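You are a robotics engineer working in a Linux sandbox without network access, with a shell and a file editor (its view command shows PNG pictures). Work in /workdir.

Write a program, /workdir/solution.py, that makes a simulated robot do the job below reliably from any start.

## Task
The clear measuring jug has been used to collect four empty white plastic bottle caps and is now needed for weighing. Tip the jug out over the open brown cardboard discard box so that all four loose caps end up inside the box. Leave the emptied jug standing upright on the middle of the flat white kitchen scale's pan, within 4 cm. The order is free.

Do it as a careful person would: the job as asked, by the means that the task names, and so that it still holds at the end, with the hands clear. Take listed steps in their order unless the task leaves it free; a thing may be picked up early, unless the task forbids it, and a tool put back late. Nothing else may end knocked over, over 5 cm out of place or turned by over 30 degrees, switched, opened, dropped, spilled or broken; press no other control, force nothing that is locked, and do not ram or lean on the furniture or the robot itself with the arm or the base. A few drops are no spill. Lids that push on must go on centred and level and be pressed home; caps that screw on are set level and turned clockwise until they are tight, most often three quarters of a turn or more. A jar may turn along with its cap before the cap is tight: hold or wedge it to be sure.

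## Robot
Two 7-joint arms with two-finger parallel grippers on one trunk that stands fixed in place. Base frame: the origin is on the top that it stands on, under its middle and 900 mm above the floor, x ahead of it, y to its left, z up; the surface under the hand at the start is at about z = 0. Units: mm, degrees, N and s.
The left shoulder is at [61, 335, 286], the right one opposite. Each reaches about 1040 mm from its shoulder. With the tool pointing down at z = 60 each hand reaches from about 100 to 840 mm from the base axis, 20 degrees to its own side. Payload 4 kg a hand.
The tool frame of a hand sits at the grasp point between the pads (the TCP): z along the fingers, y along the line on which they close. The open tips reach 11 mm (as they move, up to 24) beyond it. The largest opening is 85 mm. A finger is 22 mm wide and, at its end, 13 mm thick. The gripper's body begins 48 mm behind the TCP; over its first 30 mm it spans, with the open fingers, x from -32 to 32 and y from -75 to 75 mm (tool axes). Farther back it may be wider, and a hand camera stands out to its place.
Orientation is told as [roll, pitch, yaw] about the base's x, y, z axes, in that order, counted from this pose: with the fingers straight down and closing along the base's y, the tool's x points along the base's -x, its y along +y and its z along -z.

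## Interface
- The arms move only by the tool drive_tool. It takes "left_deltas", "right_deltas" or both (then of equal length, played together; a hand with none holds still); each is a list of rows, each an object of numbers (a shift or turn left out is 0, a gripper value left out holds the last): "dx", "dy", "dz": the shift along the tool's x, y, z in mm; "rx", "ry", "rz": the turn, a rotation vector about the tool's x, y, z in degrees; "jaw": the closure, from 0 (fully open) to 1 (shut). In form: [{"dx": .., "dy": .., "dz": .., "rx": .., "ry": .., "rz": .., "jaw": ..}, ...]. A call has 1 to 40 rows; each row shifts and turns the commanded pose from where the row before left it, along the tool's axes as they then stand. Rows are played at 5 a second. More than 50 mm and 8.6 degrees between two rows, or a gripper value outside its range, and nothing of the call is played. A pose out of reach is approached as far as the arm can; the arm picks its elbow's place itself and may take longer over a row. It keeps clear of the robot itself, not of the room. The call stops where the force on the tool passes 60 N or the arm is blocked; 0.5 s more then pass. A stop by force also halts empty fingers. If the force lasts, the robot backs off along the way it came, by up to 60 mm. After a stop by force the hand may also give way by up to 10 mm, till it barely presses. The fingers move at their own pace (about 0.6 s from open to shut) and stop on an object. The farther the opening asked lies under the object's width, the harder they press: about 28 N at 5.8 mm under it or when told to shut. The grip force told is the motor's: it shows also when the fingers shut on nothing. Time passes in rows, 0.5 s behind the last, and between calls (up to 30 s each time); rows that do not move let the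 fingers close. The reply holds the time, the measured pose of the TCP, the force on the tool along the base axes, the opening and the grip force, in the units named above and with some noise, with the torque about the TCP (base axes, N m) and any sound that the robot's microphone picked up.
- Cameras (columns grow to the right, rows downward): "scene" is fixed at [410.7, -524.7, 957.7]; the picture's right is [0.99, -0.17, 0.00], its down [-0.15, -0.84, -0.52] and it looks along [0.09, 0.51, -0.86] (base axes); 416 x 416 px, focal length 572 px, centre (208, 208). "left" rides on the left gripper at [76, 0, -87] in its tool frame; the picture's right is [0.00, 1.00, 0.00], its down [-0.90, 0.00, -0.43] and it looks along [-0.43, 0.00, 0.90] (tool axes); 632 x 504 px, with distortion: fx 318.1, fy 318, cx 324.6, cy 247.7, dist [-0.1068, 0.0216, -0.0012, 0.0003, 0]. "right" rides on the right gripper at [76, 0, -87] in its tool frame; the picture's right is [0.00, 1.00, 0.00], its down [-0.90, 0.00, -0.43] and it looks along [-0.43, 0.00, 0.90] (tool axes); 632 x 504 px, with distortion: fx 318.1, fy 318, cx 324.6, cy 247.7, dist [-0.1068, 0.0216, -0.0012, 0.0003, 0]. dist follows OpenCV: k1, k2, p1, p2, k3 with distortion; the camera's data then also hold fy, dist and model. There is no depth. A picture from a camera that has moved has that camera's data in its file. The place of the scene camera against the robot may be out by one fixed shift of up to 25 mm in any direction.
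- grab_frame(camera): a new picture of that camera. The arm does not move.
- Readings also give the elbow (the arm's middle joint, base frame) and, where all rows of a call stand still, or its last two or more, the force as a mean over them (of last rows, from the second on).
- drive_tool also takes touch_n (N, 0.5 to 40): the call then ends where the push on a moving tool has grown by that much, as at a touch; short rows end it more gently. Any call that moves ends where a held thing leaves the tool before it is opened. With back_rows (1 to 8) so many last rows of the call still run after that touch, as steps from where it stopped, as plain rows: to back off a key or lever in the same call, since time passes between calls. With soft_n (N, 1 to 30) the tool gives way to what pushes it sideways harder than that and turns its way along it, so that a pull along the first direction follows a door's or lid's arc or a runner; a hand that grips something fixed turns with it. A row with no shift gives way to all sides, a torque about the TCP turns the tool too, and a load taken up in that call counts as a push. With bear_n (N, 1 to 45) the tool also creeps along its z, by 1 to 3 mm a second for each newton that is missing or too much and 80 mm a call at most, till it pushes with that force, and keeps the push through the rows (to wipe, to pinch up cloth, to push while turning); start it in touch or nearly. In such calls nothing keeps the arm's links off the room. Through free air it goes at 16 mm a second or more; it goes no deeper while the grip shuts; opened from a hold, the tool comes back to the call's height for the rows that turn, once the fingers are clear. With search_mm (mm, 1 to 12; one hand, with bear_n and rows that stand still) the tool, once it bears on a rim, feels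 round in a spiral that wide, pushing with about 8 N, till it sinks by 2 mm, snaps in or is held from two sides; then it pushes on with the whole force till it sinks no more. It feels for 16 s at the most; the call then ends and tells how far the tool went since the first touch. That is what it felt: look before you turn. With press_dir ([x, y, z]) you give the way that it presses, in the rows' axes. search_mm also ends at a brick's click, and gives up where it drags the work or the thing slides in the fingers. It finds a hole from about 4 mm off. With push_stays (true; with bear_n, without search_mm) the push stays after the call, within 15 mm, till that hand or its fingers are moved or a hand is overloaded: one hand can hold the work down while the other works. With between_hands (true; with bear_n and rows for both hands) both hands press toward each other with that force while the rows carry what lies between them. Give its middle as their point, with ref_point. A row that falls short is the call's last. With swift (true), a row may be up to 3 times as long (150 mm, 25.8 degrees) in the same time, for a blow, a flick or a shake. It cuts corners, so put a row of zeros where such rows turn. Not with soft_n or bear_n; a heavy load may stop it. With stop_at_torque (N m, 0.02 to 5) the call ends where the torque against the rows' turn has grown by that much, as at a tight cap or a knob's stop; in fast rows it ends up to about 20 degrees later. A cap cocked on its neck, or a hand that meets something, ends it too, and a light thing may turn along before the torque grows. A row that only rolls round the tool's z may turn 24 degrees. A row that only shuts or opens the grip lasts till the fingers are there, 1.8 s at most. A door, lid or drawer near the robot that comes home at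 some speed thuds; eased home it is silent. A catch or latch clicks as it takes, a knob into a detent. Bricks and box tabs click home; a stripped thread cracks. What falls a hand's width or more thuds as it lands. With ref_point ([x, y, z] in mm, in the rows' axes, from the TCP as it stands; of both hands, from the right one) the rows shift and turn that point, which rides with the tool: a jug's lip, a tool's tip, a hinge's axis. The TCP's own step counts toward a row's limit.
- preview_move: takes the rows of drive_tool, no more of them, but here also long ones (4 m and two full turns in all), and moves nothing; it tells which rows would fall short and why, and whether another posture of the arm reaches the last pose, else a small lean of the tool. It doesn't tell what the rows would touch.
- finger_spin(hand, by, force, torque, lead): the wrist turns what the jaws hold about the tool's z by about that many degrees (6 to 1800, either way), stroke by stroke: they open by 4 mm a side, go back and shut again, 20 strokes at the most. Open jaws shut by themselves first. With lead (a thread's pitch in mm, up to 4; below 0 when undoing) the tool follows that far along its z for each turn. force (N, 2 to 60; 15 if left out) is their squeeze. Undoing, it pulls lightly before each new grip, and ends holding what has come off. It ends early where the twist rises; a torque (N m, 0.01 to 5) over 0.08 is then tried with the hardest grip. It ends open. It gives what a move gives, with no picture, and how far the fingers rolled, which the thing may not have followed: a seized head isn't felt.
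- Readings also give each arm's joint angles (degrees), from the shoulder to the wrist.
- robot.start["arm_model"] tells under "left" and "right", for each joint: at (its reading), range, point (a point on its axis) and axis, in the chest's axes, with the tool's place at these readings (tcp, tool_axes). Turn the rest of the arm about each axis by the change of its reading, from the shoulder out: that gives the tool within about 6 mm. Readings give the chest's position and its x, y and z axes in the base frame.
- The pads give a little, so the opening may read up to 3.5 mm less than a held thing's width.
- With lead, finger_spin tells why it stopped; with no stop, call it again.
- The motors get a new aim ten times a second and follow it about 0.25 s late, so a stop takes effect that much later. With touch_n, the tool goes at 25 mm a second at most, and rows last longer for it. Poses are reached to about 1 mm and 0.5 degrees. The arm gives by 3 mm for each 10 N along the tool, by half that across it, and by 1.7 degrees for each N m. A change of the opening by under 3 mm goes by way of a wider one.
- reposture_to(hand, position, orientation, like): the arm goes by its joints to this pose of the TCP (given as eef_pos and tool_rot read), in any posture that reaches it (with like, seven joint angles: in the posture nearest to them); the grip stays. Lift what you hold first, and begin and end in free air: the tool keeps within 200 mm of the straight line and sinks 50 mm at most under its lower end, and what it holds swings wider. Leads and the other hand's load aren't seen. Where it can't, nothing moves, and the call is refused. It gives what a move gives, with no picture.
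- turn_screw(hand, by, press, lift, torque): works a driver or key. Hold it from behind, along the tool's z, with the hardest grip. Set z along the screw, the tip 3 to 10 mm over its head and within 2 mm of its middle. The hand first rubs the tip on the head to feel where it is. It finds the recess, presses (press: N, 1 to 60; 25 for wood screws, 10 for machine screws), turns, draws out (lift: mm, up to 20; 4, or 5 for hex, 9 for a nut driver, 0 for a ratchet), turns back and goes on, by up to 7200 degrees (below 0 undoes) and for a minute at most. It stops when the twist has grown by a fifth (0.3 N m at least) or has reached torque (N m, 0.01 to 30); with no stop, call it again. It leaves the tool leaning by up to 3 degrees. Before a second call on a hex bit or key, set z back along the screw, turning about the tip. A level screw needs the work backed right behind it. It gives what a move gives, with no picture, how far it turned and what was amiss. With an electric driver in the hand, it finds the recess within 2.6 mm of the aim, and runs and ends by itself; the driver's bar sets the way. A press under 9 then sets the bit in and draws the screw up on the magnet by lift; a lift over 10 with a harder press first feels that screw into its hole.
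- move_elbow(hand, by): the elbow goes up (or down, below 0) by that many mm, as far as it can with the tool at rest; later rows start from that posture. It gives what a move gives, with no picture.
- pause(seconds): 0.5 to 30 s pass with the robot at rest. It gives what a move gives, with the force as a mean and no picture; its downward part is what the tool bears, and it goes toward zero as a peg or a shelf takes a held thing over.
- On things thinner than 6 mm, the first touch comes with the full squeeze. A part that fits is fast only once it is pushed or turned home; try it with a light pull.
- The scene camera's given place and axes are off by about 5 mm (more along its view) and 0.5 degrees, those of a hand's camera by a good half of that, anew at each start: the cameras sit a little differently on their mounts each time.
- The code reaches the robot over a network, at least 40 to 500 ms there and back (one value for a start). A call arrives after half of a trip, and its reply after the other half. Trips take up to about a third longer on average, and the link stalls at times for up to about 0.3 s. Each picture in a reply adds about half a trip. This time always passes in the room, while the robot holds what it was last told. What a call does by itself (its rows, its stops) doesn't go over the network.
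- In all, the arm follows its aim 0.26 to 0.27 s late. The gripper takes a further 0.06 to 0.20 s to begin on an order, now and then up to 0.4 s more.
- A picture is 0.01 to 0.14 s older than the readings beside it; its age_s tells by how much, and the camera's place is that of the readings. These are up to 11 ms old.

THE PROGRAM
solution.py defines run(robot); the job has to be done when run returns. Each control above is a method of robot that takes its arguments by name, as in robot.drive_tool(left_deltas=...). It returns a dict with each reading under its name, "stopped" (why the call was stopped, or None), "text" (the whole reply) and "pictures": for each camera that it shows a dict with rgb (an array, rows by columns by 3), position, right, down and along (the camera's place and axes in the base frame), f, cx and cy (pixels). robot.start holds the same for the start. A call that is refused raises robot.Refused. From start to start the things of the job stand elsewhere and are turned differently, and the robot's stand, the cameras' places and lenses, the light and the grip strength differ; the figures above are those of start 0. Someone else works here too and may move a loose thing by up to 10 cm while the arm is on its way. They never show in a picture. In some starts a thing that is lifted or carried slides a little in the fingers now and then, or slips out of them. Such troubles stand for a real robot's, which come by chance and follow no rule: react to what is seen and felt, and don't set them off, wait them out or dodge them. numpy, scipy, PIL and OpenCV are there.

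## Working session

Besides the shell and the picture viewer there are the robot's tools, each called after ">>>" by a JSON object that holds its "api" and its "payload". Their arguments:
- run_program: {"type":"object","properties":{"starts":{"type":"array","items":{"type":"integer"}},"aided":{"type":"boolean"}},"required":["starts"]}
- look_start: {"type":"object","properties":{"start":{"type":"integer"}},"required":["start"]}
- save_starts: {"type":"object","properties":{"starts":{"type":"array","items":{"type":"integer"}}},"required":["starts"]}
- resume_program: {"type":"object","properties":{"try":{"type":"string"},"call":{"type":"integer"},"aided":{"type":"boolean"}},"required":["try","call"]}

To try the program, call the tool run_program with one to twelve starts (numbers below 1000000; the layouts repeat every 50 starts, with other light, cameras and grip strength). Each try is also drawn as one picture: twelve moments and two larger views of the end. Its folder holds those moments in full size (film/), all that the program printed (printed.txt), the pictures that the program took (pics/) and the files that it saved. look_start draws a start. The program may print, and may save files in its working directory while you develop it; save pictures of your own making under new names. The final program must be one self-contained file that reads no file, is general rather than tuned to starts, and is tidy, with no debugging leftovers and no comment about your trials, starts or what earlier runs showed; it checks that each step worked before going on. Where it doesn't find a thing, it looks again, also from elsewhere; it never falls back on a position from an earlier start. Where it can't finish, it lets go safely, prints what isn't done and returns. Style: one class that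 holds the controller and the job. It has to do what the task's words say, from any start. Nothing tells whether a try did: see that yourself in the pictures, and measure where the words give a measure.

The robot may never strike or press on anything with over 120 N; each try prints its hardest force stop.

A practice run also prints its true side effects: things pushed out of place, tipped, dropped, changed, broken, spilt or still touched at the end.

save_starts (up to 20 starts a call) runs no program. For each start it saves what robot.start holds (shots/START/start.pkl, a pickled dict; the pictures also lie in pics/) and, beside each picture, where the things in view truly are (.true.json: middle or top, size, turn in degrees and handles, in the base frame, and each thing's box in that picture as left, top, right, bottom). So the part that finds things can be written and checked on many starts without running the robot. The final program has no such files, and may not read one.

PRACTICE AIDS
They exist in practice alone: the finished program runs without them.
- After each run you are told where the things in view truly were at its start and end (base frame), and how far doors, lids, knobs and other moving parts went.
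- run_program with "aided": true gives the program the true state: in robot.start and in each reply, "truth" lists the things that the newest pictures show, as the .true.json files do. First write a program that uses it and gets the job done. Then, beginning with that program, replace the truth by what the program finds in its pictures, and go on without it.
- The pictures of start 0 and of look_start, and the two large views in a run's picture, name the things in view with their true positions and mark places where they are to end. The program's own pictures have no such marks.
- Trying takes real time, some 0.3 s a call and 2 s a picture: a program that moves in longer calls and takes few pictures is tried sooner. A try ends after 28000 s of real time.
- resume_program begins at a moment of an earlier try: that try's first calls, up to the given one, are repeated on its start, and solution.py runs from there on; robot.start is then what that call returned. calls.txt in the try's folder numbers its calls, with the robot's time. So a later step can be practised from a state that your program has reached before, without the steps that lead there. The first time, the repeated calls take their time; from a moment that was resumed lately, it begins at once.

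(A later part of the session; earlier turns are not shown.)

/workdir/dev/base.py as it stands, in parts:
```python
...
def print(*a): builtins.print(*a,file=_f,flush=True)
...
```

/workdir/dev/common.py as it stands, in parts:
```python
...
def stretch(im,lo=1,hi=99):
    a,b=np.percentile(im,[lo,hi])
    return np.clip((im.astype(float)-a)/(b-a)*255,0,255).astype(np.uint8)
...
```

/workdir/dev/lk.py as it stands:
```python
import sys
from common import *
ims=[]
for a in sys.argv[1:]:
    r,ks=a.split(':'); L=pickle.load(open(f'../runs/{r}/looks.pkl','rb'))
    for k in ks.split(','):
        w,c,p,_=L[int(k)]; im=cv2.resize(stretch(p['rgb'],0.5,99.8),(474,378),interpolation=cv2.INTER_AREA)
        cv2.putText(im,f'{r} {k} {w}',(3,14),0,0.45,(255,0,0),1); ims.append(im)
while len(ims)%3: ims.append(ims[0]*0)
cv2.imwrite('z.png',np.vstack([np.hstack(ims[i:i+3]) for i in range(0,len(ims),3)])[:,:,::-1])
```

View /workdir/dev/z.png

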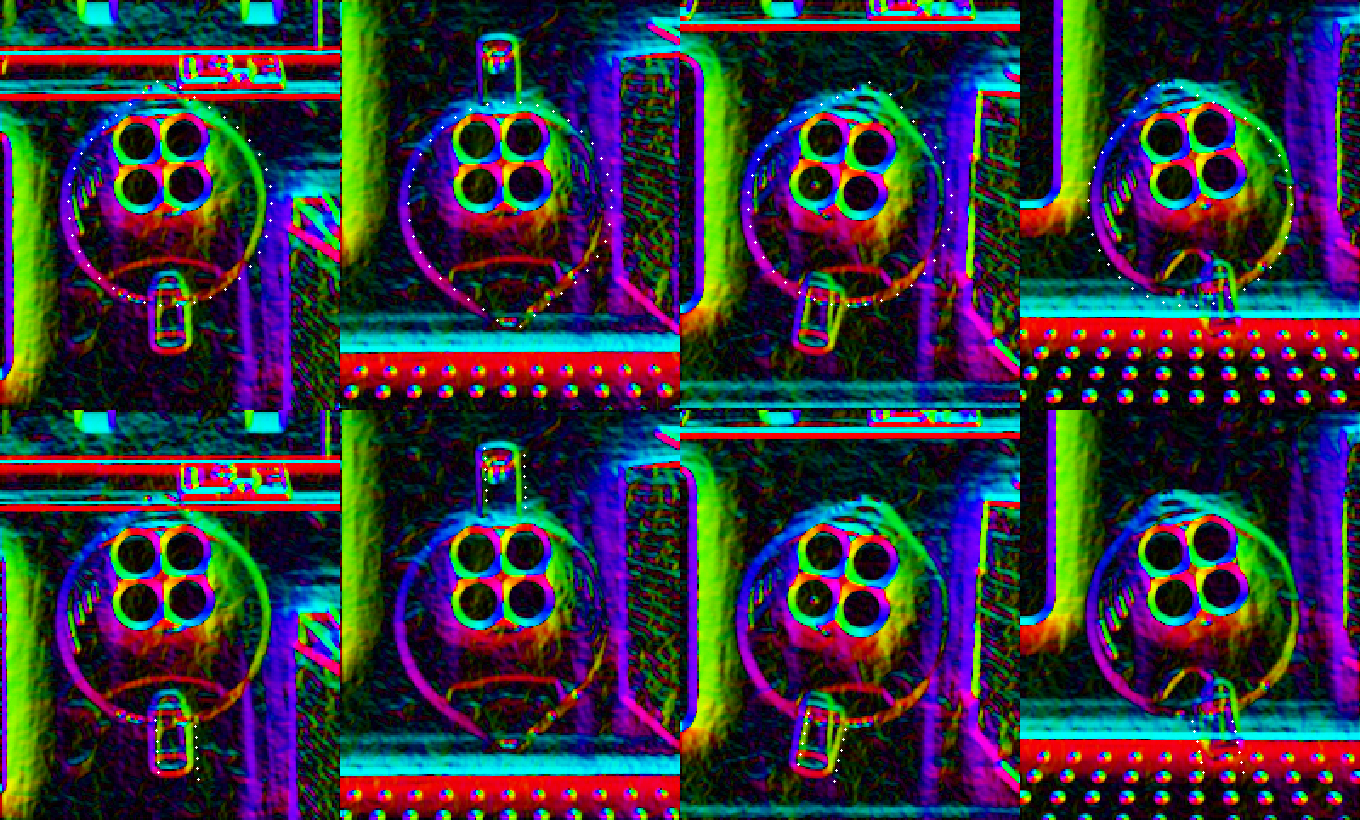

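```bash
cd /workdir/dev; python lk.py 009_start7063:10,12,13
```

```text
(no output)
```

View /workdir/dev/z.png

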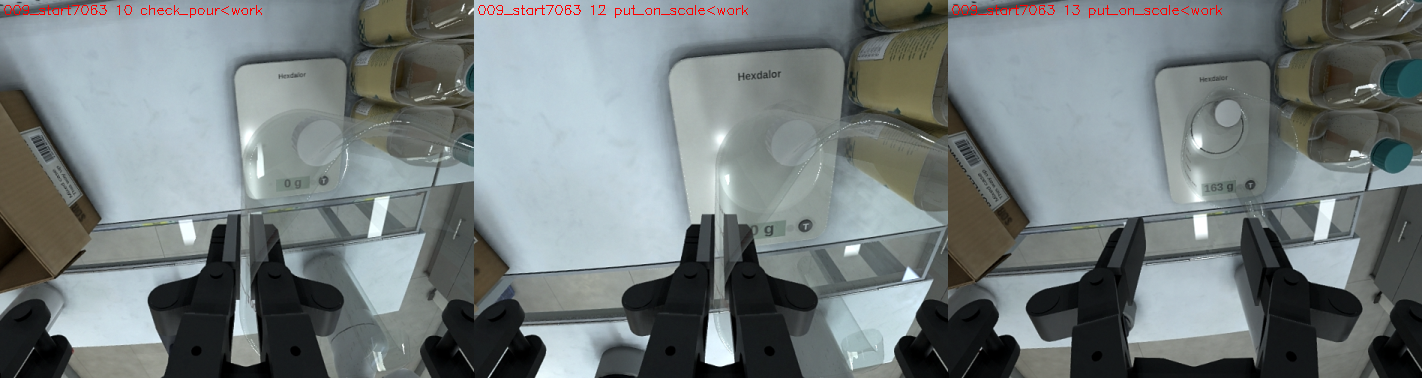

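```bash
cd /workdir/dev; sed -n 17,27p ../runs/009_start7063/calls.txt; cat > x1.py <<'EOF'
def run(robot):
    def show(tag,r): print(tag,r['time_s'],r['right_eef_pos'],r['right_width'],[l for l in r['text'].split('\n') if 'heard' in l or 'stop' in l])
    robot.grab_frame(camera='right')
    show('pause',robot.pause(seconds=2))
    for a in (6,10,15,20):
        show(a,robot.drive_tool(right_deltas=[{'dz':d*a} for d in (1,-2,2,-2,2,-1)]))
        robot.grab_frame(camera='right')
EOF
cp x1.py ../solution.py
```

```text
17 35.6 s grab_frame
18 35.8 s grab_frame
19 39.1 s drive_tool
20 39.2 s grab_frame
21 41.4 s drive_tool
22 45.3 s drive_tool
23 46.4 s pause
24 49.8 s drive_tool
25 53.8 s drive_tool
26 56.4 s drive_tool
27 58.4 s drive_tool
```

```bash
cd /workdir/dev; wc -l sol.py tail.py x1.py; cat sol.py
```

```text
  578 sol.py
   41 tail.py
    7 x1.py
  626 total
"""Tip the bottle caps from the measuring jug into the discard box, then stand the jug on the scale.

The right hand pinches the jug's wall from above and does the work; the left hand keeps out of
the way and lends its camera. Lengths are in mm and angles in degrees, in the base frame.
"""
from collections import namedtuple

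import cv2
import numpy as np
from scipy import fft
from scipy.spatial.transform import Rotation, Slerp

# The things
CAPS = 4
CAP_RADIUS, CAP_TOP = 19.5, 20.5
JUG_HEIGHT, RIM_RADIUS, FOOT_RADIUS = 145.0, 60.0, 40.3
BOX_HEIGHT, BOX_SIZE = 150.0, np.array([260.0, 180.0])
PAN_HEIGHT = 18.0

# The part of the shelf that is searched, as a grid
GRID = 2.0
SHELF_X, SHELF_Y = np.arange(160.0, 780.0, GRID), np.arange(-420.0, 600.0, GRID)

# The grip, from the middle of the jug's mouth; the hand leans as the wall does
GRIP_POINT = np.array([0.0, -56.5, -30.0])
GRIP_LEAN = 4.0
JAW_OPEN, JAW_SHUT = 0.4, 1.0
WALL_WIDTHS = (1.5, 9.0)

# The way of the jug's mouth. It is tipped part of the way before it goes over the box, which
# keeps the wrist bent and the elbow up; the caps stay put until the jug is past level.
CARRY_HEIGHT = 335.0
TURNING_PLACE = np.array([400.0, -40.0, CARRY_HEIGHT])
POUR_HEADING = 85.0
POUR_YAW = POUR_HEADING - 270.0
CARRY_TILT, LEVEL_TILT, POUR_TILT = 75.0, 92.0, 122.0

# Where the right hand, and the left hand's camera, look from
SEARCH_PLACES = ((420, -30, 430), (420, 140, 430), (420, -200, 430), (330, -30, 400))
WATCH_PLACES = ((400, 400, 680), (350, 340, 700), (460, 360, 700))
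WATCH_TARGET = (330, 270, 100)
WATCH_POSTURE = [-28, 0, 0, 60, -20, 105, 20]

PLACING_TOLERANCE = 22.0
ATTEMPTS = 8

DOWN = np.diag([-1.0, 1.0, -1.0])
UP = np.array([0.0, 0.0, 1.0])

Match = namedtuple("Match", "score place yaw")
Box = namedtuple("Box", "place size yaw")


class JugJob:
    """The controller of both arms, the eyes and the job itself."""

    def __init__(self, robot):
        self.robot = robot
        self.state = robot.start
        self.scale = None
        self.box = None
        self.taken_from = None
        self.failed_sides = []
        self.holding = False
        self.emptied = False
        self.boxed = 0
        self.build_models()

    # ------------------------------------------------------------------ the job

    def run(self):
        for _ in range(ATTEMPTS):
            if self.attempt(self.work):
                self.report()
                return
            self.attempt(self.withdraw)
        self.attempt(self.give_up)
        if not self.emptied:
            print("Not done: the caps are not tipped into the box.")
        print("Not done: the emptied jug does not stand on the middle of the scale.")

    def attempt(self, step):
        try:
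            step()
        except (RuntimeError, self.robot.Refused) as setback:
            print(f"Setback: {setback}")
            return False
        return True

    def work(self):
        """Do whatever is still to be done; a step that did not work raises RuntimeError."""
        if not self.holding:
            self.box = self.find_box()
            jug = self.find_jug()
            if self.emptied and self.on_pan(jug):
                return
            self.pick_up(jug)
        if not self.emptied:
            self.pour()
            self.check_pour()
        self.put_on_scale()

    def pick_up(self, jug):
        """Pinch the wall clear of handle and spout, looking again at each stage, and lift."""
        jug, handle = self.find_handle(jug)
        side = self.grip_side(jug, handle)
        turn = self.turn("z", side + 90)
        self.swing([jug[0], jug[1], CARRY_HEIGHT], side + 90)
        self.reach([(jug + (JUG_HEIGHT + 75) * UP, turn)], jaw=JAW_OPEN)
        jug = self.confirm_jug(self.look("right"), jug, 12)
        touched = self.reach([(jug + JUG_HEIGHT * UP, turn)], step=10, touch_n=6)
        self.confirm_jug(self.look("right"), jug, 10)
        self.failed_sides.append(side)
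        if touched:
            raise RuntimeError("the fingers met something on their way down to the jug")
        self.grip(JAW_SHUT)
        self.taken_from = jug
        self.holding = True
        self.check_grip()
        self.failed_sides.clear()
        self.reach([(jug + (JUG_HEIGHT + 30) * UP, turn)], step=10)
        self.reach([([jug[0], jug[1], CARRY_HEIGHT], turn)])

    def pour(self):
        """Tip the jug over the middle of the box, gripped side up, and right it again."""
        self.swing(TURNING_PLACE, POUR_YAW)
        self.reach([(TURNING_PLACE, self.tipped(CARRY_TILT))])
        self.box = self.find_box()
        before = self.look("left")
        self.reach([self.pouring_pose(CARRY_TILT)])
        if self.box_moved(before, self.look("left")):
            raise RuntimeError("the box has moved")
        self.reach([self.pouring_pose(tilt) for tilt in np.linspace(CARRY_TILT, LEVEL_TILT, 4)])
        self.reach([self.pouring_pose(tilt) for tilt in np.linspace(LEVEL_TILT, POUR_TILT, 7)],
                   turn_step=2)
        self.state = self.robot.pause(seconds=0.5)
        self.withdraw()

    def pouring_pose(self, tilt):
        """The jug's pose with its lip over the box and its foot above the bottles beside it."""
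        foot_drop = JUG_HEIGHT * np.cos(np.radians(tilt))
        lip = (self.box.place + self.turn("z", POUR_HEADING) @ [35, 0, 0]
               + (BOX_HEIGHT + 50 + max(0.0, 40 + foot_drop)) * UP)
        return lip + self.tipped(tilt) @ [0, -RIM_RADIUS, 0], self.tipped(tilt)

    def check_pour(self):
        """Count the caps in the box; as some may hide others, also look into the jug."""
        self.swing(self.above_scale(), POUR_YAW)
        self.boxed = self.count_boxed()
        if self.boxed < CAPS and self.cap_in_jug(self.look("right")):
            raise RuntimeError("a cap is still in the jug")
        self.emptied = True

    def put_on_scale(self):
        self.swing(self.above_scale(), POUR_YAW)
        self.scale = self.find_scale()
        pan = self.scale.place
        self.swing([pan[0], pan[1], CARRY_HEIGHT], POUR_YAW)
        self.reach([(pan + (JUG_HEIGHT + 40) * UP, self.tipped(0))])
        seen = self.see_scale(self.look("right"), self.scale)
        if seen and np.linalg.norm(seen.place - pan) > 15:
            self.scale = seen
            raise RuntimeError("the scale has moved")
        self.set_down(pan)
        picture = self.look("right")
        self.scale = self.see_scale(picture, self.scale) or self.scale
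        if not self.on_pan(self.confirm_jug(picture, pan, 100)):
            raise RuntimeError("the jug stands off the middle of the pan")

    def set_down(self, place):
        """Lower the upright jug until it touches, let go and lift the hand out of it."""
        turn = self.jug_pose()[1]
        if not self.reach([(place + (JUG_HEIGHT - 12) * UP, turn)], step=4, touch_n=3):
            raise RuntimeError("the jug found nothing to stand on")
        self.holding = False
        self.withdraw()

    def withdraw(self):
        """Bring the right hand, with or without the jug, upright to the carrying height."""
        if not self.holding:
            self.grip(JAW_OPEN)
        mouth, turn = self.jug_pose()
        above = [mouth[0], mouth[1], max(mouth[2], CARRY_HEIGHT)]
        tilt = np.degrees(np.arccos(np.clip(turn[2, 2], -1, 1)))
        if tilt < 20:
            self.reach([(above, turn)])
        else:
            turn = self.tipped(min(tilt, CARRY_TILT + 5))
            self.reach([(above, turn), (TURNING_PLACE, turn)])
            self.reach([(TURNING_PLACE, self.tipped(0))])

    def give_up(self):
        """Put the jug back where it was taken from."""
        if self.holding:
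            place = self.taken_from
            self.swing([place[0], place[1], CARRY_HEIGHT], 0)
            self.set_down(place)

    def report(self):
        if self.boxed >= CAPS:
            print("Done: the four caps are in the box and the empty jug stands on the scale.")
        else:
            print(f"The empty jug stands on the scale; {self.boxed} caps can be told apart in the box.")

    def above_scale(self):
        """A place beside the pan's middle from which the camera sees the scale past the jug."""
        return np.array([self.scale.place[0], self.scale.place[1] + 40, CARRY_HEIGHT])

    def on_pan(self, jug):
        return np.linalg.norm(jug - self.scale.place) < PLACING_TOLERANCE

    def grip_side(self, jug, handle):
        """The bearing of the piece of wall to pinch, within the range of the wrist."""
        beside_bottles = jug[1] < self.scale.place[1] + 60
        wanted = POUR_YAW - 90 if beside_bottles else -90

        def cost(side):
            knuckle = jug + self.turn("z", side) @ [110, 0, 0]
            blocked = self.inside(knuckle, self.box.place, self.box.size / 2 + 20, self.box.yaw)
            if handle is not None:
                from_handle = abs((side - handle + 180) % 360 - 180)
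                blocked = blocked or not 50 <= from_handle <= 120
            failures = sum(abs(side - failed) < 35 for failed in self.failed_sides)
            return blocked, failures, abs(side - wanted)

        return min(range(-300, -69, 5), key=cost)

    # ------------------------------------------------------------------ searching

    def find_jug(self):
        """The foot of the standing jug; the scale is looked for along with it."""
        for place in SEARCH_PLACES:
            self.hover(place)
            picture = self.look("right")
            self.scale = self.see_scale(picture) or self.scale
            jug = self.see_jug(picture) if self.scale else None
            if jug is not None:
                return jug
        raise RuntimeError("no standing jug is in sight" if self.scale else "the scale is not in sight")

    def find_handle(self, jug):
        """The jug's foot and the bearing of its handle (None if it does not show), from above."""
        for shift, yaw in (([0, 0, 340], 0), ([-25, -76, 400], -90)):
            self.hover(jug + shift, yaw)
            picture = self.look("right")
            jug = self.confirm_jug(picture, jug, 30)
            match = self.match(picture, self.rim_model, jug, (6, 6), range(0, 360, 5), 1.0)
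            if match.score > 0.48:
                return jug, match.yaw
        return jug, None

    def confirm_jug(self, picture, expected, tolerance):
        jug = self.see_jug(picture, expected)
        if jug is None or np.linalg.norm(jug - expected) > tolerance:
            raise RuntimeError("the jug is not where it was expected")
        return jug

    def find_scale(self):
        """Look for the scale with the jug in the hand."""
        start = self.jug_pose()[0]
        for shift in ([0, 0, 0], [0, 80, 50], [-60, -40, 60]):
            self.swing(start + shift, POUR_YAW)
            picture = self.look("right")
            scale = self.see_scale(picture, self.scale) or self.see_scale(picture)
            if scale:
                return scale
        raise RuntimeError("the scale is not in sight")

    def find_box(self):
        for place in WATCH_PLACES:
            self.watch(place)
            box = self.see_box(self.look("left"))
            if box:
                return box
        raise RuntimeError("the box is not in sight")

    def count_boxed(self):
        """How many caps the box holds at least, seen from above."""
        count = 0
        for shift in ([0, 0, 0], [-50, 30, 0]):
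            place = self.box.place + shift + 520 * UP
            self.drive("left", [self.camera_pose(place, self.box.place - [60, 0, 0])])
            count = max(count, self.see_boxed(self.look("left")))
            if count >= CAPS:
                break
        self.watch(WATCH_PLACES[0])
        return count

    # ------------------------------------------------------------------ seeing

    def see_jug(self, picture, near=None):
        """The jug is told by the caps packed on its floor or by the dark ring under its foot."""
        centre, reach = self.search_area(near)
        models = [(self.foot_model, [0])]
        if not self.emptied:
            models.append((self.caps_model, range(0, 90, 10)))
        found = []
        for model, yaws in models:
            for height in (0.0, PAN_HEIGHT):
                match = self.match(picture, model, centre + height * UP, reach, yaws, 1.5)
                on_scale = self.inside(match.place, self.scale.place, (100, 85), self.scale.yaw)
                if match.score > 0.58 and on_scale == (height > 0):
                    found.append(match)
        return max(found, key=lambda match: match.score).place if found else None

    def cap_in_jug(self, picture):
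        foot = self.jug_pose()[0] - JUG_HEIGHT * UP
        return self.match(picture, self.cap_model, foot, (36, 36), [0], 1.5).score > 0.65

    def see_scale(self, picture, last=None):
        """The middle of the pan: anywhere on the shelf, or near where it was last seen."""
        centre, reach = self.search_area(last.place if last else None)
        yaws = last.yaw + np.arange(-28, 29, 4) if last else range(0, 360, 4)
        cell, least = (2.0, 0.44) if last else (3.0, 0.56)
        match = self.match(picture, self.scale_model, centre + PAN_HEIGHT * UP, reach, yaws, cell)
        return match if match.score > least else None

    def see_box(self, picture):
        """The box's footprint: what looks like cardboard both at its foot and at its rim."""
        footprint = self.cardboard(picture, 0.0) & self.cardboard(picture, BOX_HEIGHT)
        footprint = cv2.morphologyEx(footprint, cv2.MORPH_OPEN, np.ones((7, 7), np.uint8))
        for contour in cv2.findContours(footprint, cv2.RETR_EXTERNAL, cv2.CHAIN_APPROX_SIMPLE)[0]:
            points = np.float32([SHELF_X[contour[:, 0, 1]], SHELF_Y[contour[:, 0, 0]]]).T
            middle, size, yaw = cv2.minAreaRect(points)
            if size[0] < size[1]:
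                size, yaw = size[::-1], yaw + 90
            if np.all(np.abs(size - BOX_SIZE) < 30):
                return Box(np.array([*middle, 0.0]), np.array(size), yaw)
        return None

    def box_moved(self, before, after):
        """Whether cardboard shows near the box where there was none; the arm hides the rest."""
        old = cv2.dilate(self.cardboard(before, BOX_HEIGHT), np.ones((9, 9), np.uint8))
        near = self.inside(self.shelf_grid(), self.box.place, self.box.size / 2 + 110, self.box.yaw)
        new = np.uint8((self.cardboard(after, BOX_HEIGHT) > old) & near)
        return cv2.erode(new, np.ones((3, 3), np.uint8)).sum() * GRID ** 2 > 600

    def see_boxed(self, picture):
        """Each colourless patch on the box's floor takes a least number of caps to cover."""
        box = self.see_box(picture) or self.box
        warmth = self.top_view(picture, self.tints(picture)[0], SHELF_X, SHELF_Y, CAP_TOP)[0]
        floor = self.inside(self.shelf_grid(), box.place, box.size / 2, box.yaw)
        white = np.uint8((warmth < 0.6 * np.median(warmth[floor])) & floor)
        areas = cv2.connectedComponentsWithStats(white)[2][1:, cv2.CC_STAT_AREA] * GRID ** 2
        covers = areas / (np.pi * CAP_RADIUS ** 2)
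        return int(np.ceil(covers[(covers > 0.25) & (covers < CAPS + 1.5)] / 1.35).sum())

    def cardboard(self, picture, height):
        warmth, green = self.tints(picture)
        brown = np.float32((warmth > 0.3) & (green > -0.1) & (green < 0.15))
        view, seen = self.top_view(picture, brown, SHELF_X, SHELF_Y, height)
        return np.uint8(seen & (view > 0.5))

    def tints(self, picture):
        """Red against blue, and green against both, with the bare shelf taken as grey."""
        logs = np.log(cv2.GaussianBlur(np.float32(picture["rgb"]), (0, 0), 1) + 2)
        view, seen = self.top_view(picture, logs, SHELF_X[::4], SHELF_Y[::4], 0.0)
        light = view[seen].mean(axis=1)
        logs -= np.median(view[seen][light >= np.median(light)], axis=0)
        red, green, blue = np.moveaxis(logs, 2, 0)
        return red - blue, green - (red + blue) / 2

    # ------------------------------------------------------------------ outlines

    def build_models(self):
        """A model is a list of (height, signed, weight, outline).

        An outline is two rows of complex numbers: points, and the ways in which the picture
        gets lighter there. An outline that is not signed matches an edge of either sense.
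        """
        arc, line, join = self.arc, self.line, np.hstack
        top = CAP_RADIUS - 1
        packed = join([arc(top, CAP_RADIUS * (1 + 1j) * 1j ** k, inward=True) for k in range(4)])
        self.cap_model = [(CAP_TOP, True, 1.0, arc(top, inward=True))]
        self.caps_model = [(CAP_TOP, True, 1.0, packed)]
        self.foot_model = [(1.0, True, 1.0, join([arc(FOOT_RADIUS - 2.3, inward=True),
                                                   arc(FOOT_RADIUS + 2.3)]))]
        spout = RIM_RADIUS * np.exp(1j * np.radians(142))
        rim = join([arc(RIM_RADIUS, span=(-142, 142)), line(spout, -73 + 3j),
                    line(-73 - 3j, spout.conjugate())])
        handle = join([line(62 - 11.5j, 98 - 11.5j), line(98 + 11.5j, 62 + 11.5j)])
        self.rim_model = [(JUG_HEIGHT, True, 0.5, rim), (JUG_HEIGHT - 13, True, 0.5, handle)]
        display_and_key = join([self.oblong(-116, -91, 30, 0), arc(9, -103 - 55j)])
        self.scale_model = [(0.0, False, 0.6, self.oblong(-128, 92, 85, 20)),
                            (0.0, True, 0.4, display_and_key)]

    @staticmethod
    def arc(radius, centre=0j, span=(0, 360), inward=False):
        count = int(np.radians(span[1] - span[0]) * radius)
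        way = np.exp(1j * np.radians(np.linspace(*span, count, endpoint=False)))
        return np.stack([centre + radius * way, -way if inward else way])

    @staticmethod
    def line(start, end):
        points = np.linspace(start, end, int(abs(end - start)))
        return np.stack([points, np.full(points.shape, -1j * (end - start) / abs(end - start))])

    def oblong(self, near, far, half_width, radius):
        side = half_width - radius
        corners = [complex(far - radius, side), complex(near + radius, side),
                   complex(near + radius, -side), complex(far - radius, -side)]
        parts = []
        for k, corner in enumerate(corners):
            out = radius * 1j ** (k + 1)
            parts += [self.arc(radius, corner, (90 * k, 90 * k + 90)),
                      self.line(corner + out, corners[(k + 1) % 4] + out)]
        return np.hstack(parts)

    def match(self, picture, model, centre, reach, yaws, cell):
        """The place and turn, on the level of centre, where a model best fits the edges."""
        margin = int(max(np.abs(outline[0]).max() for *_, outline in model) / cell) + 3
        counts = [2 * int(extent / cell) + 1 for extent in reach]
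        shape = [fft.next_fast_len(count + 2 * margin) for count in counts]
        xs, ys = (centre[k] + cell * (np.arange(shape[k]) - counts[k] // 2 - margin) for k in (0, 1))
        spectra = [fft.fft2(self.edges(picture, xs, ys, centre[2] + height) ** (1 if signed else 2))
                   for height, signed, _, _ in model]
        best = Match(-1.0, centre, 0.0)
        for yaw in yaws:
            total = 0
            for (_, signed, weight, outline), spectrum in zip(model, spectra):
                points, ways = outline * np.exp(1j * np.radians(yaw))
                cells = tuple(np.rint([points.real / cell, points.imag / cell]).astype(int))
                kernel = np.zeros(shape, np.complex64)
                np.add.at(kernel, cells, ways ** (1 if signed else 2) * weight / len(points))
                total = total + spectrum * fft.fft2(kernel).conj()
            scores = fft.ifft2(total).real[margin:margin + counts[0], margin:margin + counts[1]]
            i, j = np.unravel_index(scores.argmax(), scores.shape)
            if scores[i, j] > best.score:
                place = np.array([xs[margin + i], ys[margin + j], centre[2]])
                best = Match(float(scores[i, j]), place, float(yaw))
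        return best

    def edges(self, picture, xs, ys, height):
        """The gradient of a top view as complex numbers: near 1 at an edge, near 0 in the grain."""
        grey = np.log(np.float32(picture["rgb"]).mean(axis=2) + 8)
        view, seen = self.top_view(picture, grey, xs, ys, height)
        view = cv2.GaussianBlur(view, (0, 0), 0.9)
        gradient = cv2.Sobel(view, cv2.CV_32F, 0, 1) + 1j * cv2.Sobel(view, cv2.CV_32F, 1, 0)
        grain = 2.5 * np.median(np.abs(gradient[seen])) if seen.any() else 1.0
        return np.complex64(seen * gradient / np.hypot(np.abs(gradient), grain + 1e-4))

    @staticmethod
    def top_view(picture, image, xs, ys, height):
        """An image resampled on a level grid, and which of the cells the camera sees."""
        points = np.stack(np.broadcast_arrays(xs[:, None], ys[None, :], height), axis=-1)
        axes = np.transpose([picture["right"], picture["down"], picture["along"]])
        x, y, depth = np.moveaxis(np.float32((points - picture["position"]) @ axes), 2, 0)
        x, y = x / np.maximum(depth, 1), y / np.maximum(depth, 1)
        k1, k2, p1, p2, k3 = picture.get("dist", (0, 0, 0, 0, 0))
        r2 = np.minimum(x * x + y * y, 4)
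        radial = 1 + r2 * (k1 + r2 * (k2 + r2 * k3))
        u = picture["cx"] + picture["f"] * (x * radial + 2 * p1 * x * y + p2 * (r2 + 2 * x * x))
        v = picture["cy"] + picture.get("fy", picture["f"]) * (
            y * radial + 2 * p2 * x * y + p1 * (r2 + 2 * y * y))
        seen = (r2 < 4) & (u > 1) & (v > 1) & (u < image.shape[1] - 2) & (v < image.shape[0] - 2)
        view = cv2.remap(image, np.float32(u), np.float32(v), cv2.INTER_CUBIC,
                         borderMode=cv2.BORDER_REPLICATE)
        return view, seen

    @staticmethod
    def search_area(near):
        """Middle and half size of the whole shelf, or of the surroundings of a place."""
        if near is None:
            return np.array([SHELF_X.mean(), SHELF_Y.mean(), 0.0]), (np.ptp(SHELF_X) / 2, np.ptp(SHELF_Y) / 2)
        return np.array([near[0], near[1], 0.0]), (130, 130)

    @staticmethod
    def shelf_grid():
        return np.stack(np.broadcast_arrays(SHELF_X[:, None], SHELF_Y[None, :], 0.0), axis=-1)

    def inside(self, points, middle, half_size, yaw):
        local = (points - middle) @ self.turn("z", yaw)
        return np.all(np.abs(local[..., :2]) < half_size, axis=-1)

    def look(self, camera):
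        return self.robot.grab_frame(camera=camera)["pictures"][camera]

    # ------------------------------------------------------------------ moving

    @staticmethod
    def turn(axes, angles):
        return Rotation.from_euler(axes, angles, degrees=True).as_matrix()

    def tipped(self, tilt):
        """The jug's rotation when it is tipped with its gripped side on top."""
        return self.turn("zyz", [POUR_YAW - POUR_HEADING, -tilt, POUR_HEADING])

    def pose(self, hand):
        rotation = self.turn("xyz", self.state[f"{hand}_tool_rot"]) @ DOWN
        return np.array(self.state[f"{hand}_eef_pos"], float), rotation

    def jug_pose(self):
        """The mouth and rotation of a jug that sits in the right hand as it was gripped."""
        position, rotation = self.pose("right")
        turn = rotation @ DOWN @ self.turn("x", -GRIP_LEAN)
        return position - turn @ GRIP_POINT, turn

    def yaws_to(self, yaw):
        """Stages of a turn of the right hand about the vertical that the wrist can follow."""
        now = (self.state["right_tool_rot"][2] + 290) % 360 - 290
        return np.linspace(now, yaw, 5)[1:]

    def hover(self, position, yaw=0):
        """Move the empty right hand, pointing straight down."""
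        positions = np.linspace(self.pose("right")[0], position, 5)[1:]
        self.drive("right", [(place, self.turn("z", angle) @ DOWN)
                             for place, angle in zip(positions, self.yaws_to(yaw))])

    def swing(self, mouth, yaw):
        """Carry the upright jug to a place, and turn it there."""
        stages = [(mouth, self.turn("z", angle)) for angle in self.yaws_to(yaw)]
        self.reach([(mouth, self.jug_pose()[1])] + stages)

    def reach(self, jug_poses, **options):
        """Move the right hand through these (mouth, rotation) poses of the jug."""
        lean = self.turn("x", GRIP_LEAN) @ DOWN
        poses = [(mouth + turn @ GRIP_POINT, turn @ lean) for mouth, turn in jug_poses]
        return self.drive("right", poses, **options)

    def watch(self, place):
        """Hold the left camera high over the shelf, out of the right arm's way."""
        position, rotation = self.camera_pose(place, WATCH_TARGET)
        if np.linalg.norm(position - self.pose("left")[0]) > 10:
            angles = Rotation.from_matrix(rotation @ DOWN).as_euler("xyz", degrees=True)
            self.state = self.robot.reposture_to(hand="left", position=position.tolist(),
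                                                 orientation=angles.tolist(), like=WATCH_POSTURE)
            if self.state["stopped"]:
                raise RuntimeError(f"the left arm was stopped: {self.state['stopped']}")

    def camera_pose(self, place, target):
        """The left hand's pose that puts its camera at place, facing target, its top edge ahead."""
        mount = self.robot.start["pictures"]["left"]
        position = np.array(self.robot.start["left_eef_pos"])
        rotation = self.turn("xyz", self.robot.start["left_tool_rot"]) @ DOWN
        offset = rotation.T @ (mount["position"] - position)
        mount_axes = rotation.T @ np.transpose([mount["right"], mount["down"], mount["along"]])
        along = np.subtract(target, place) / np.linalg.norm(np.subtract(target, place))
        right = np.cross(along, [1, 0, 0]) / np.linalg.norm(along[1:])
        rotation = np.transpose([right, np.cross(along, right), along]) @ mount_axes.T
        return place - rotation @ offset, rotation

    def drive(self, hand, poses, step=35, turn_step=7, jaw=None, **options):
        """Move a hand through these (position, rotation) poses; tell whether a touch ended it."""
        positions, rotations = zip(self.pose(hand), *poses)
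        positions, rotations = np.array(positions), Rotation.from_matrix(np.array(rotations))
        shifts = np.linalg.norm(np.diff(positions, axis=0), axis=1) / step
        turns = np.degrees((rotations[:-1].inv() * rotations[1:]).magnitude()) / turn_step
        marks = np.append(0, np.cumsum(np.maximum(shifts, turns) + 1e-6))
        times = np.linspace(0, marks[-1], int(np.ceil(marks[-1])) + 1)
        positions = np.transpose([np.interp(times, marks, axis) for axis in positions.T])
        rotations = Slerp(marks, rotations)(times)
        steps = np.hstack([rotations[:-1].inv().apply(np.diff(positions, axis=0)),
                           (rotations[:-1].inv() * rotations[1:]).as_rotvec(degrees=True)])
        rows = [dict(zip(("dx", "dy", "dz", "rx", "ry", "rz"), row)) for row in steps.tolist()]
        if jaw is not None:
            rows[0]["jaw"] = jaw
        for first in range(0, len(rows), 40):
            self.state = self.robot.drive_tool(**{f"{hand}_deltas": rows[first:first + 40]}, **options)
            self.check_grip()
            if self.state["stopped"]:
                if "touch_n" in options:
                    return True
                raise RuntimeError(f"the {hand} arm was stopped: {self.state['stopped']}")
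        if np.linalg.norm(self.pose(hand)[0] - positions[-1]) > 20:
            raise RuntimeError(f"the {hand} hand fell short of its aim")
        return False

    def grip(self, jaw):
        self.state = self.robot.drive_tool(right_deltas=[{"jaw": jaw}])

    def check_grip(self):
        if self.holding and not WALL_WIDTHS[0] < self.state["right_width"] < WALL_WIDTHS[1]:
            self.holding = False
            raise RuntimeError("the jug's wall is not between the fingers")


def run(robot):
    JugJob(robot).run()
```

```bash
cd /workdir/dev; cat tail.py; echo ------; cat x1.py; echo ------; cat lk.py; echo -----; cat ../runs/009_start7063/calls.txt
```

```text
# ---- development wrapper
import pickle, time
np.set_printoptions(precision=1, suppress=True, linewidth=200)
class Dev(JugJob):
    def __init__(s, robot):
        s.f = open('trace.txt', 'w'); s.log = []; super().__init__(robot)
    def t(s, *a): print(*a, file=s.f, flush=True)
    def who(s):
        import sys
        f = sys._getframe(2); names = []
        while f and len(names) < 2:
            if f.f_code.co_name not in ('reach', 'hover', 'swing', 'drive', 'w', '<listcomp>'): names.append(f.f_code.co_name)
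            f = f.f_back
        return '<'.join(names)
    def show(s, tag, h='right'):
        r = s.state
        ex = [l[:200] for l in r['text'].split('\n') if not l.startswith(('left_', 'right_', 'chest', 'time_s', 'left joints', 'right joints', 'stops so'))]
        s.t(tag, h[0], 't', r['time_s'], np.round(r[h+'_eef_pos']).astype(int).tolist(), 'Fz', r[h+'_contact_force'][2], 'w', r[h+'_width'], r[h+'_grasp_force'], 'q', np.round(r[h+'_joint angles']).astype(int).tolist(), 'el', round(r[h+'_elbow'][2]), *ex)
    def drive(s, hand, poses, **k):
        tag = s.who()
        try: return super().drive(hand, poses, **k)
        finally: s.show(tag, hand)
    def grip(s, jaw): super().grip(jaw); s.show('grip')
    def look(s, c):
        r = s.robot.grab_frame(camera=c); p = r['pictures'][c]; s.log.append((s.who(), c, p, r.get('truth'))); s.t(' look', len(s.log)-1, c)
        return p
    def match(s, picture, model, *a):
        m = super().match(picture, model, *a)
        s.t('   ', [k for k, v in vars(s).items() if v is model][0], '%.2f' % m.score, m.place, m.yaw); return m
for _n in ('see_box', 'box_moved', 'see_boxed', 'grip_side'):
    def _w(n):
        def w(s, *a):
            r = getattr(JugJob, n)(s, *a); s.t('   ', n, r); return r
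        return w
    setattr(Dev, _n, _w(_n))
def run(robot):
    j = Dev(robot)
    try: j.run()
    finally: pickle.dump(j.log, open('looks.pkl', 'wb'))
------
def run(robot):
    def show(tag,r): print(tag,r['time_s'],r['right_eef_pos'],r['right_width'],[l for l in r['text'].split('\n') if 'heard' in l or 'stop' in l])
    robot.grab_frame(camera='right')
    show('pause',robot.pause(seconds=2))
    for a in (6,10,15,20):
        show(a,robot.drive_tool(right_deltas=[{'dz':d*a} for d in (1,-2,2,-2,2,-1)]))
        robot.grab_frame(camera='right')
------
import sys
from common import *
ims=[]
for a in sys.argv[1:]:
    r,ks=a.split(':'); L=pickle.load(open(f'../runs/{r}/looks.pkl','rb'))
    for k in ks.split(','):
        w,c,p,_=L[int(k)]; im=cv2.resize(stretch(p['rgb'],0.5,99.8),(474,378),interpolation=cv2.INTER_AREA)
        cv2.putText(im,f'{r} {k} {w}',(3,14),0,0.45,(255,0,0),1); ims.append(im)
while len(ims)%3: ims.append(ims[0]*0)
cv2.imwrite('z.png',np.vstack([np.hstack(ims[i:i+3]) for i in range(0,len(ims),3)])[:,:,::-1])
-----
1 7.3 s reposture_to
2 7.4 s grab_frame
3 9.9 s drive_tool
4 10.0 s grab_frame
5 13.9 s drive_tool
6 14.0 s grab_frame
7 15.6 s drive_tool
8 17.1 s drive_tool
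9 17.1 s grab_frame
10 20.9 s drive_tool
11 20.9 s grab_frame
12 22.6 s drive_tool
13 23.8 s drive_tool
14 26.2 s drive_tool
15 32.6 s drive_tool
16 35.5 s drive_tool
17 35.6 s grab_frame
18 35.8 s grab_frame
19 39.1 s drive_tool
20 39.2 s grab_frame
21 41.4 s drive_tool
22 45.3 s drive_tool
23 46.4 s pause
24 49.8 s drive_tool
25 53.8 s drive_tool
26 56.4 s drive_tool
27 58.4 s drive_tool
28 58.5 s grab_frame
29 59.7 s drive_tool
30 59.8 s grab_frame
31 62.8 s reposture_to
32 62.9 s grab_frame
33 63.8 s drive_tool
34 64.6 s drive_tool
35 64.7 s grab_frame
36 65.9 s drive_tool
37 67.4 s drive_tool
38 67.5 s grab_frame
39 70.5 s drive_tool
40 71.8 s drive_tool
41 73.4 s drive_tool
42 73.5 s grab_frame
```

>>> {"api": "resume_program", "payload": {"try": "009_start7063", "call": 23}}

```text
start 7063: the program ran to its end; ended at 55 s after 10 calls; force stops 0; side effects: jug tipped; jug is still touched; picture: runs/010_start7063/film.png
truly, at the start (base frame, mm): measuring jug middle [472.0, -51.0, 73.0], turned 23.0 degrees; delivery carton middle [362.0, 214.0, 75.0], turned 12.0 degrees; kitchen scale pan top [398.0, -255.0, 18.0], turned -90.0 degrees; bottle cap middle [449.0, -83.0, 12.0], turned 114.0 degrees; bottle cap middle [433.0, -47.0, 12.0], turned 111.0 degrees; bottle cap middle [485.0, -67.0, 12.0], turned 111.0 degrees; bottle cap middle [469.0, -31.0, 12.0], turned 114.0 degrees; bottle cap middle [394.0, -403.0, 190.0], turned -93.0 degrees; bottle cap middle [465.0, -397.0, 190.0], turned -90.0 degrees; bottle cap middle [395.0, 425.0, 196.0], turned -80.0 degrees; bottle cap middle [538.0, -406.0, 190.0], turned -88.0 degrees; bottle cap middle [474.0, 428.0, 196.0], turned -110.0 degrees; bottle cap middle [392.0,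 -502.0, 190.0], turned -92.0 degrees; green tea bottle middle [394.0, -403.0, 97.0], turned -93.0 degrees; bottle cap middle [465.0, -504.0, 190.0], turned -89.0 degrees; kitchen scale middle [380.0, -255.0, 9.0], turned -90.0 degrees
truly, at the end (base frame, mm): measuring jug middle [360.0, 284.0, 287.0], turned 164.0 degrees; delivery carton middle [362.0, 214.0, 75.0], turned 12.0 degrees; kitchen scale pan top [398.0, -255.0, 18.0], turned -90.0 degrees; bottle cap middle [357.0, 153.0, 14.0], turned -28.0 degrees; bottle cap middle [344.0, 274.0, 14.0], turned 25.0 degrees; bottle cap middle [387.0, 181.0, 14.0], turned -132.0 degrees; bottle cap middle [367.0, 192.0, 24.0], turned 8.0 degrees; bottle cap middle [395.0, 425.0, 196.0], turned -80.0 degrees; bottle cap middle [474.0, 428.0, 196.0], turned -110.0 degrees; bottle cap middle [554.0, 432.0, 196.0], turned -60.0 degrees; mint water bottle middle [395.0, 425.0, 101.0], turned -80.0 degrees; bottle cap middle [390.0, 512.0, 196.0], turned -95.0 degrees; mint water bottle middle [474.0, 428.0, 101.0], turned -110.0 degrees; bottle cap middle [470.0, 515.0, 196.0], turned -75.0 degrees; green power key middle [295.0, 596.0, 320.0], slid to -0.0 (shut 0.0, open 4.0); mint water bottle middle [554.0, 432.0, 101.0], turned -60.0 degrees
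truly, parts that move: kitchen scale tare button slides from 0 (shut) to 2 (open) mm: -0 at the start, -0 to -0 on the way, -0 at the end; clear ticket flap turns from 0 (shut) to 105 (open) degrees: -0 at the start, -0 to -0 on the way, -0 at the end; green power key slides from 0 (shut) to 4 (open) mm: -0 at the start, -0 to -0 on the way, -0 at the end
pause 46.6 [367.6, 214.0, 315.4] 5.2 []
6 48.5 [368.6, 214.4, 315.4] 5.2 []
10 50.5 [366.2, 213.8, 317.4] 5.2 []
15 52.5 [368.0, 215.3, 317.5] 5.2 []
20 54.5 [367.7, 213.4, 315.6] 5.2 []
```

```bash
cd /workdir/runs/010_start7063; ls pics; cat calls.txt; grep -i -E "sound|thud|hear" ../009_start7063/trace.txt | cut -c1-400; cd /workdir/dev; python - <<'E'
import cv2,glob,numpy as np
from common import *
fs=sorted(glob.glob('../runs/010_start7063/pics/*right.png'))
print(fs)
ims=[cv2.resize(stretch(cv2.imread(f),0.5,99.8),(474,378),interpolation=cv2.INTER_AREA) for f in fs]
while len(ims)%3: ims.append(ims[0]*0)
cv2.imwrite('z.png',np.vstack([np.hstack(ims[i:i+3]) for i in range(0,len(ims),3)]))
E
```

```text
031_right.json
031_right.png
035_right.json
035_right.png
037_right.json
037_right.png
039_right.json
039_right.png
042_right.json
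042_right.png
1 7.3 s reposture_to
2 7.3 s grab_frame
3 9.9 s drive_tool
4 10.0 s grab_frame
5 13.0 s drive_tool
6 13.1 s grab_frame
7 15.5 s drive_tool
8 16.9 s drive_tool
9 17.1 s grab_frame
10 20.8 s drive_tool
11 20.8 s grab_frame
12 22.4 s drive_tool
13 23.6 s drive_tool
14 25.3 s drive_tool
15 31.6 s drive_tool
16 34.6 s drive_tool
17 34.7 s grab_frame
18 35.0 s grab_frame
19 37.5 s drive_tool
20 37.5 s grab_frame
21 39.0 s drive_tool
22 42.8 s drive_tool
23 43.9 s pause
24 44.0 s grab_frame
25 46.6 s pause
26 48.5 s drive_tool
27 48.6 s grab_frame
28 50.5 s drive_tool
29 50.6 s grab_frame
30 52.5 s drive_tool
31 52.6 s grab_frame
32 54.5 s drive_tool
33 54.6 s grab_frame
pour<work r t 45.3 [367, 214, 316] Fz -1.8 w 5.0 33.9 q [40, 62, -5, 114, -137, 112, 91] el 480 heard: thud, thud, thud
['../runs/010_start7063/pics/031_right.png', '../runs/010_start7063/pics/035_right.png', '../runs/010_start7063/pics/037_right.png', '../runs/010_start7063/pics/039_right.png', '../runs/010_start7063/pics/042_right.png']
```

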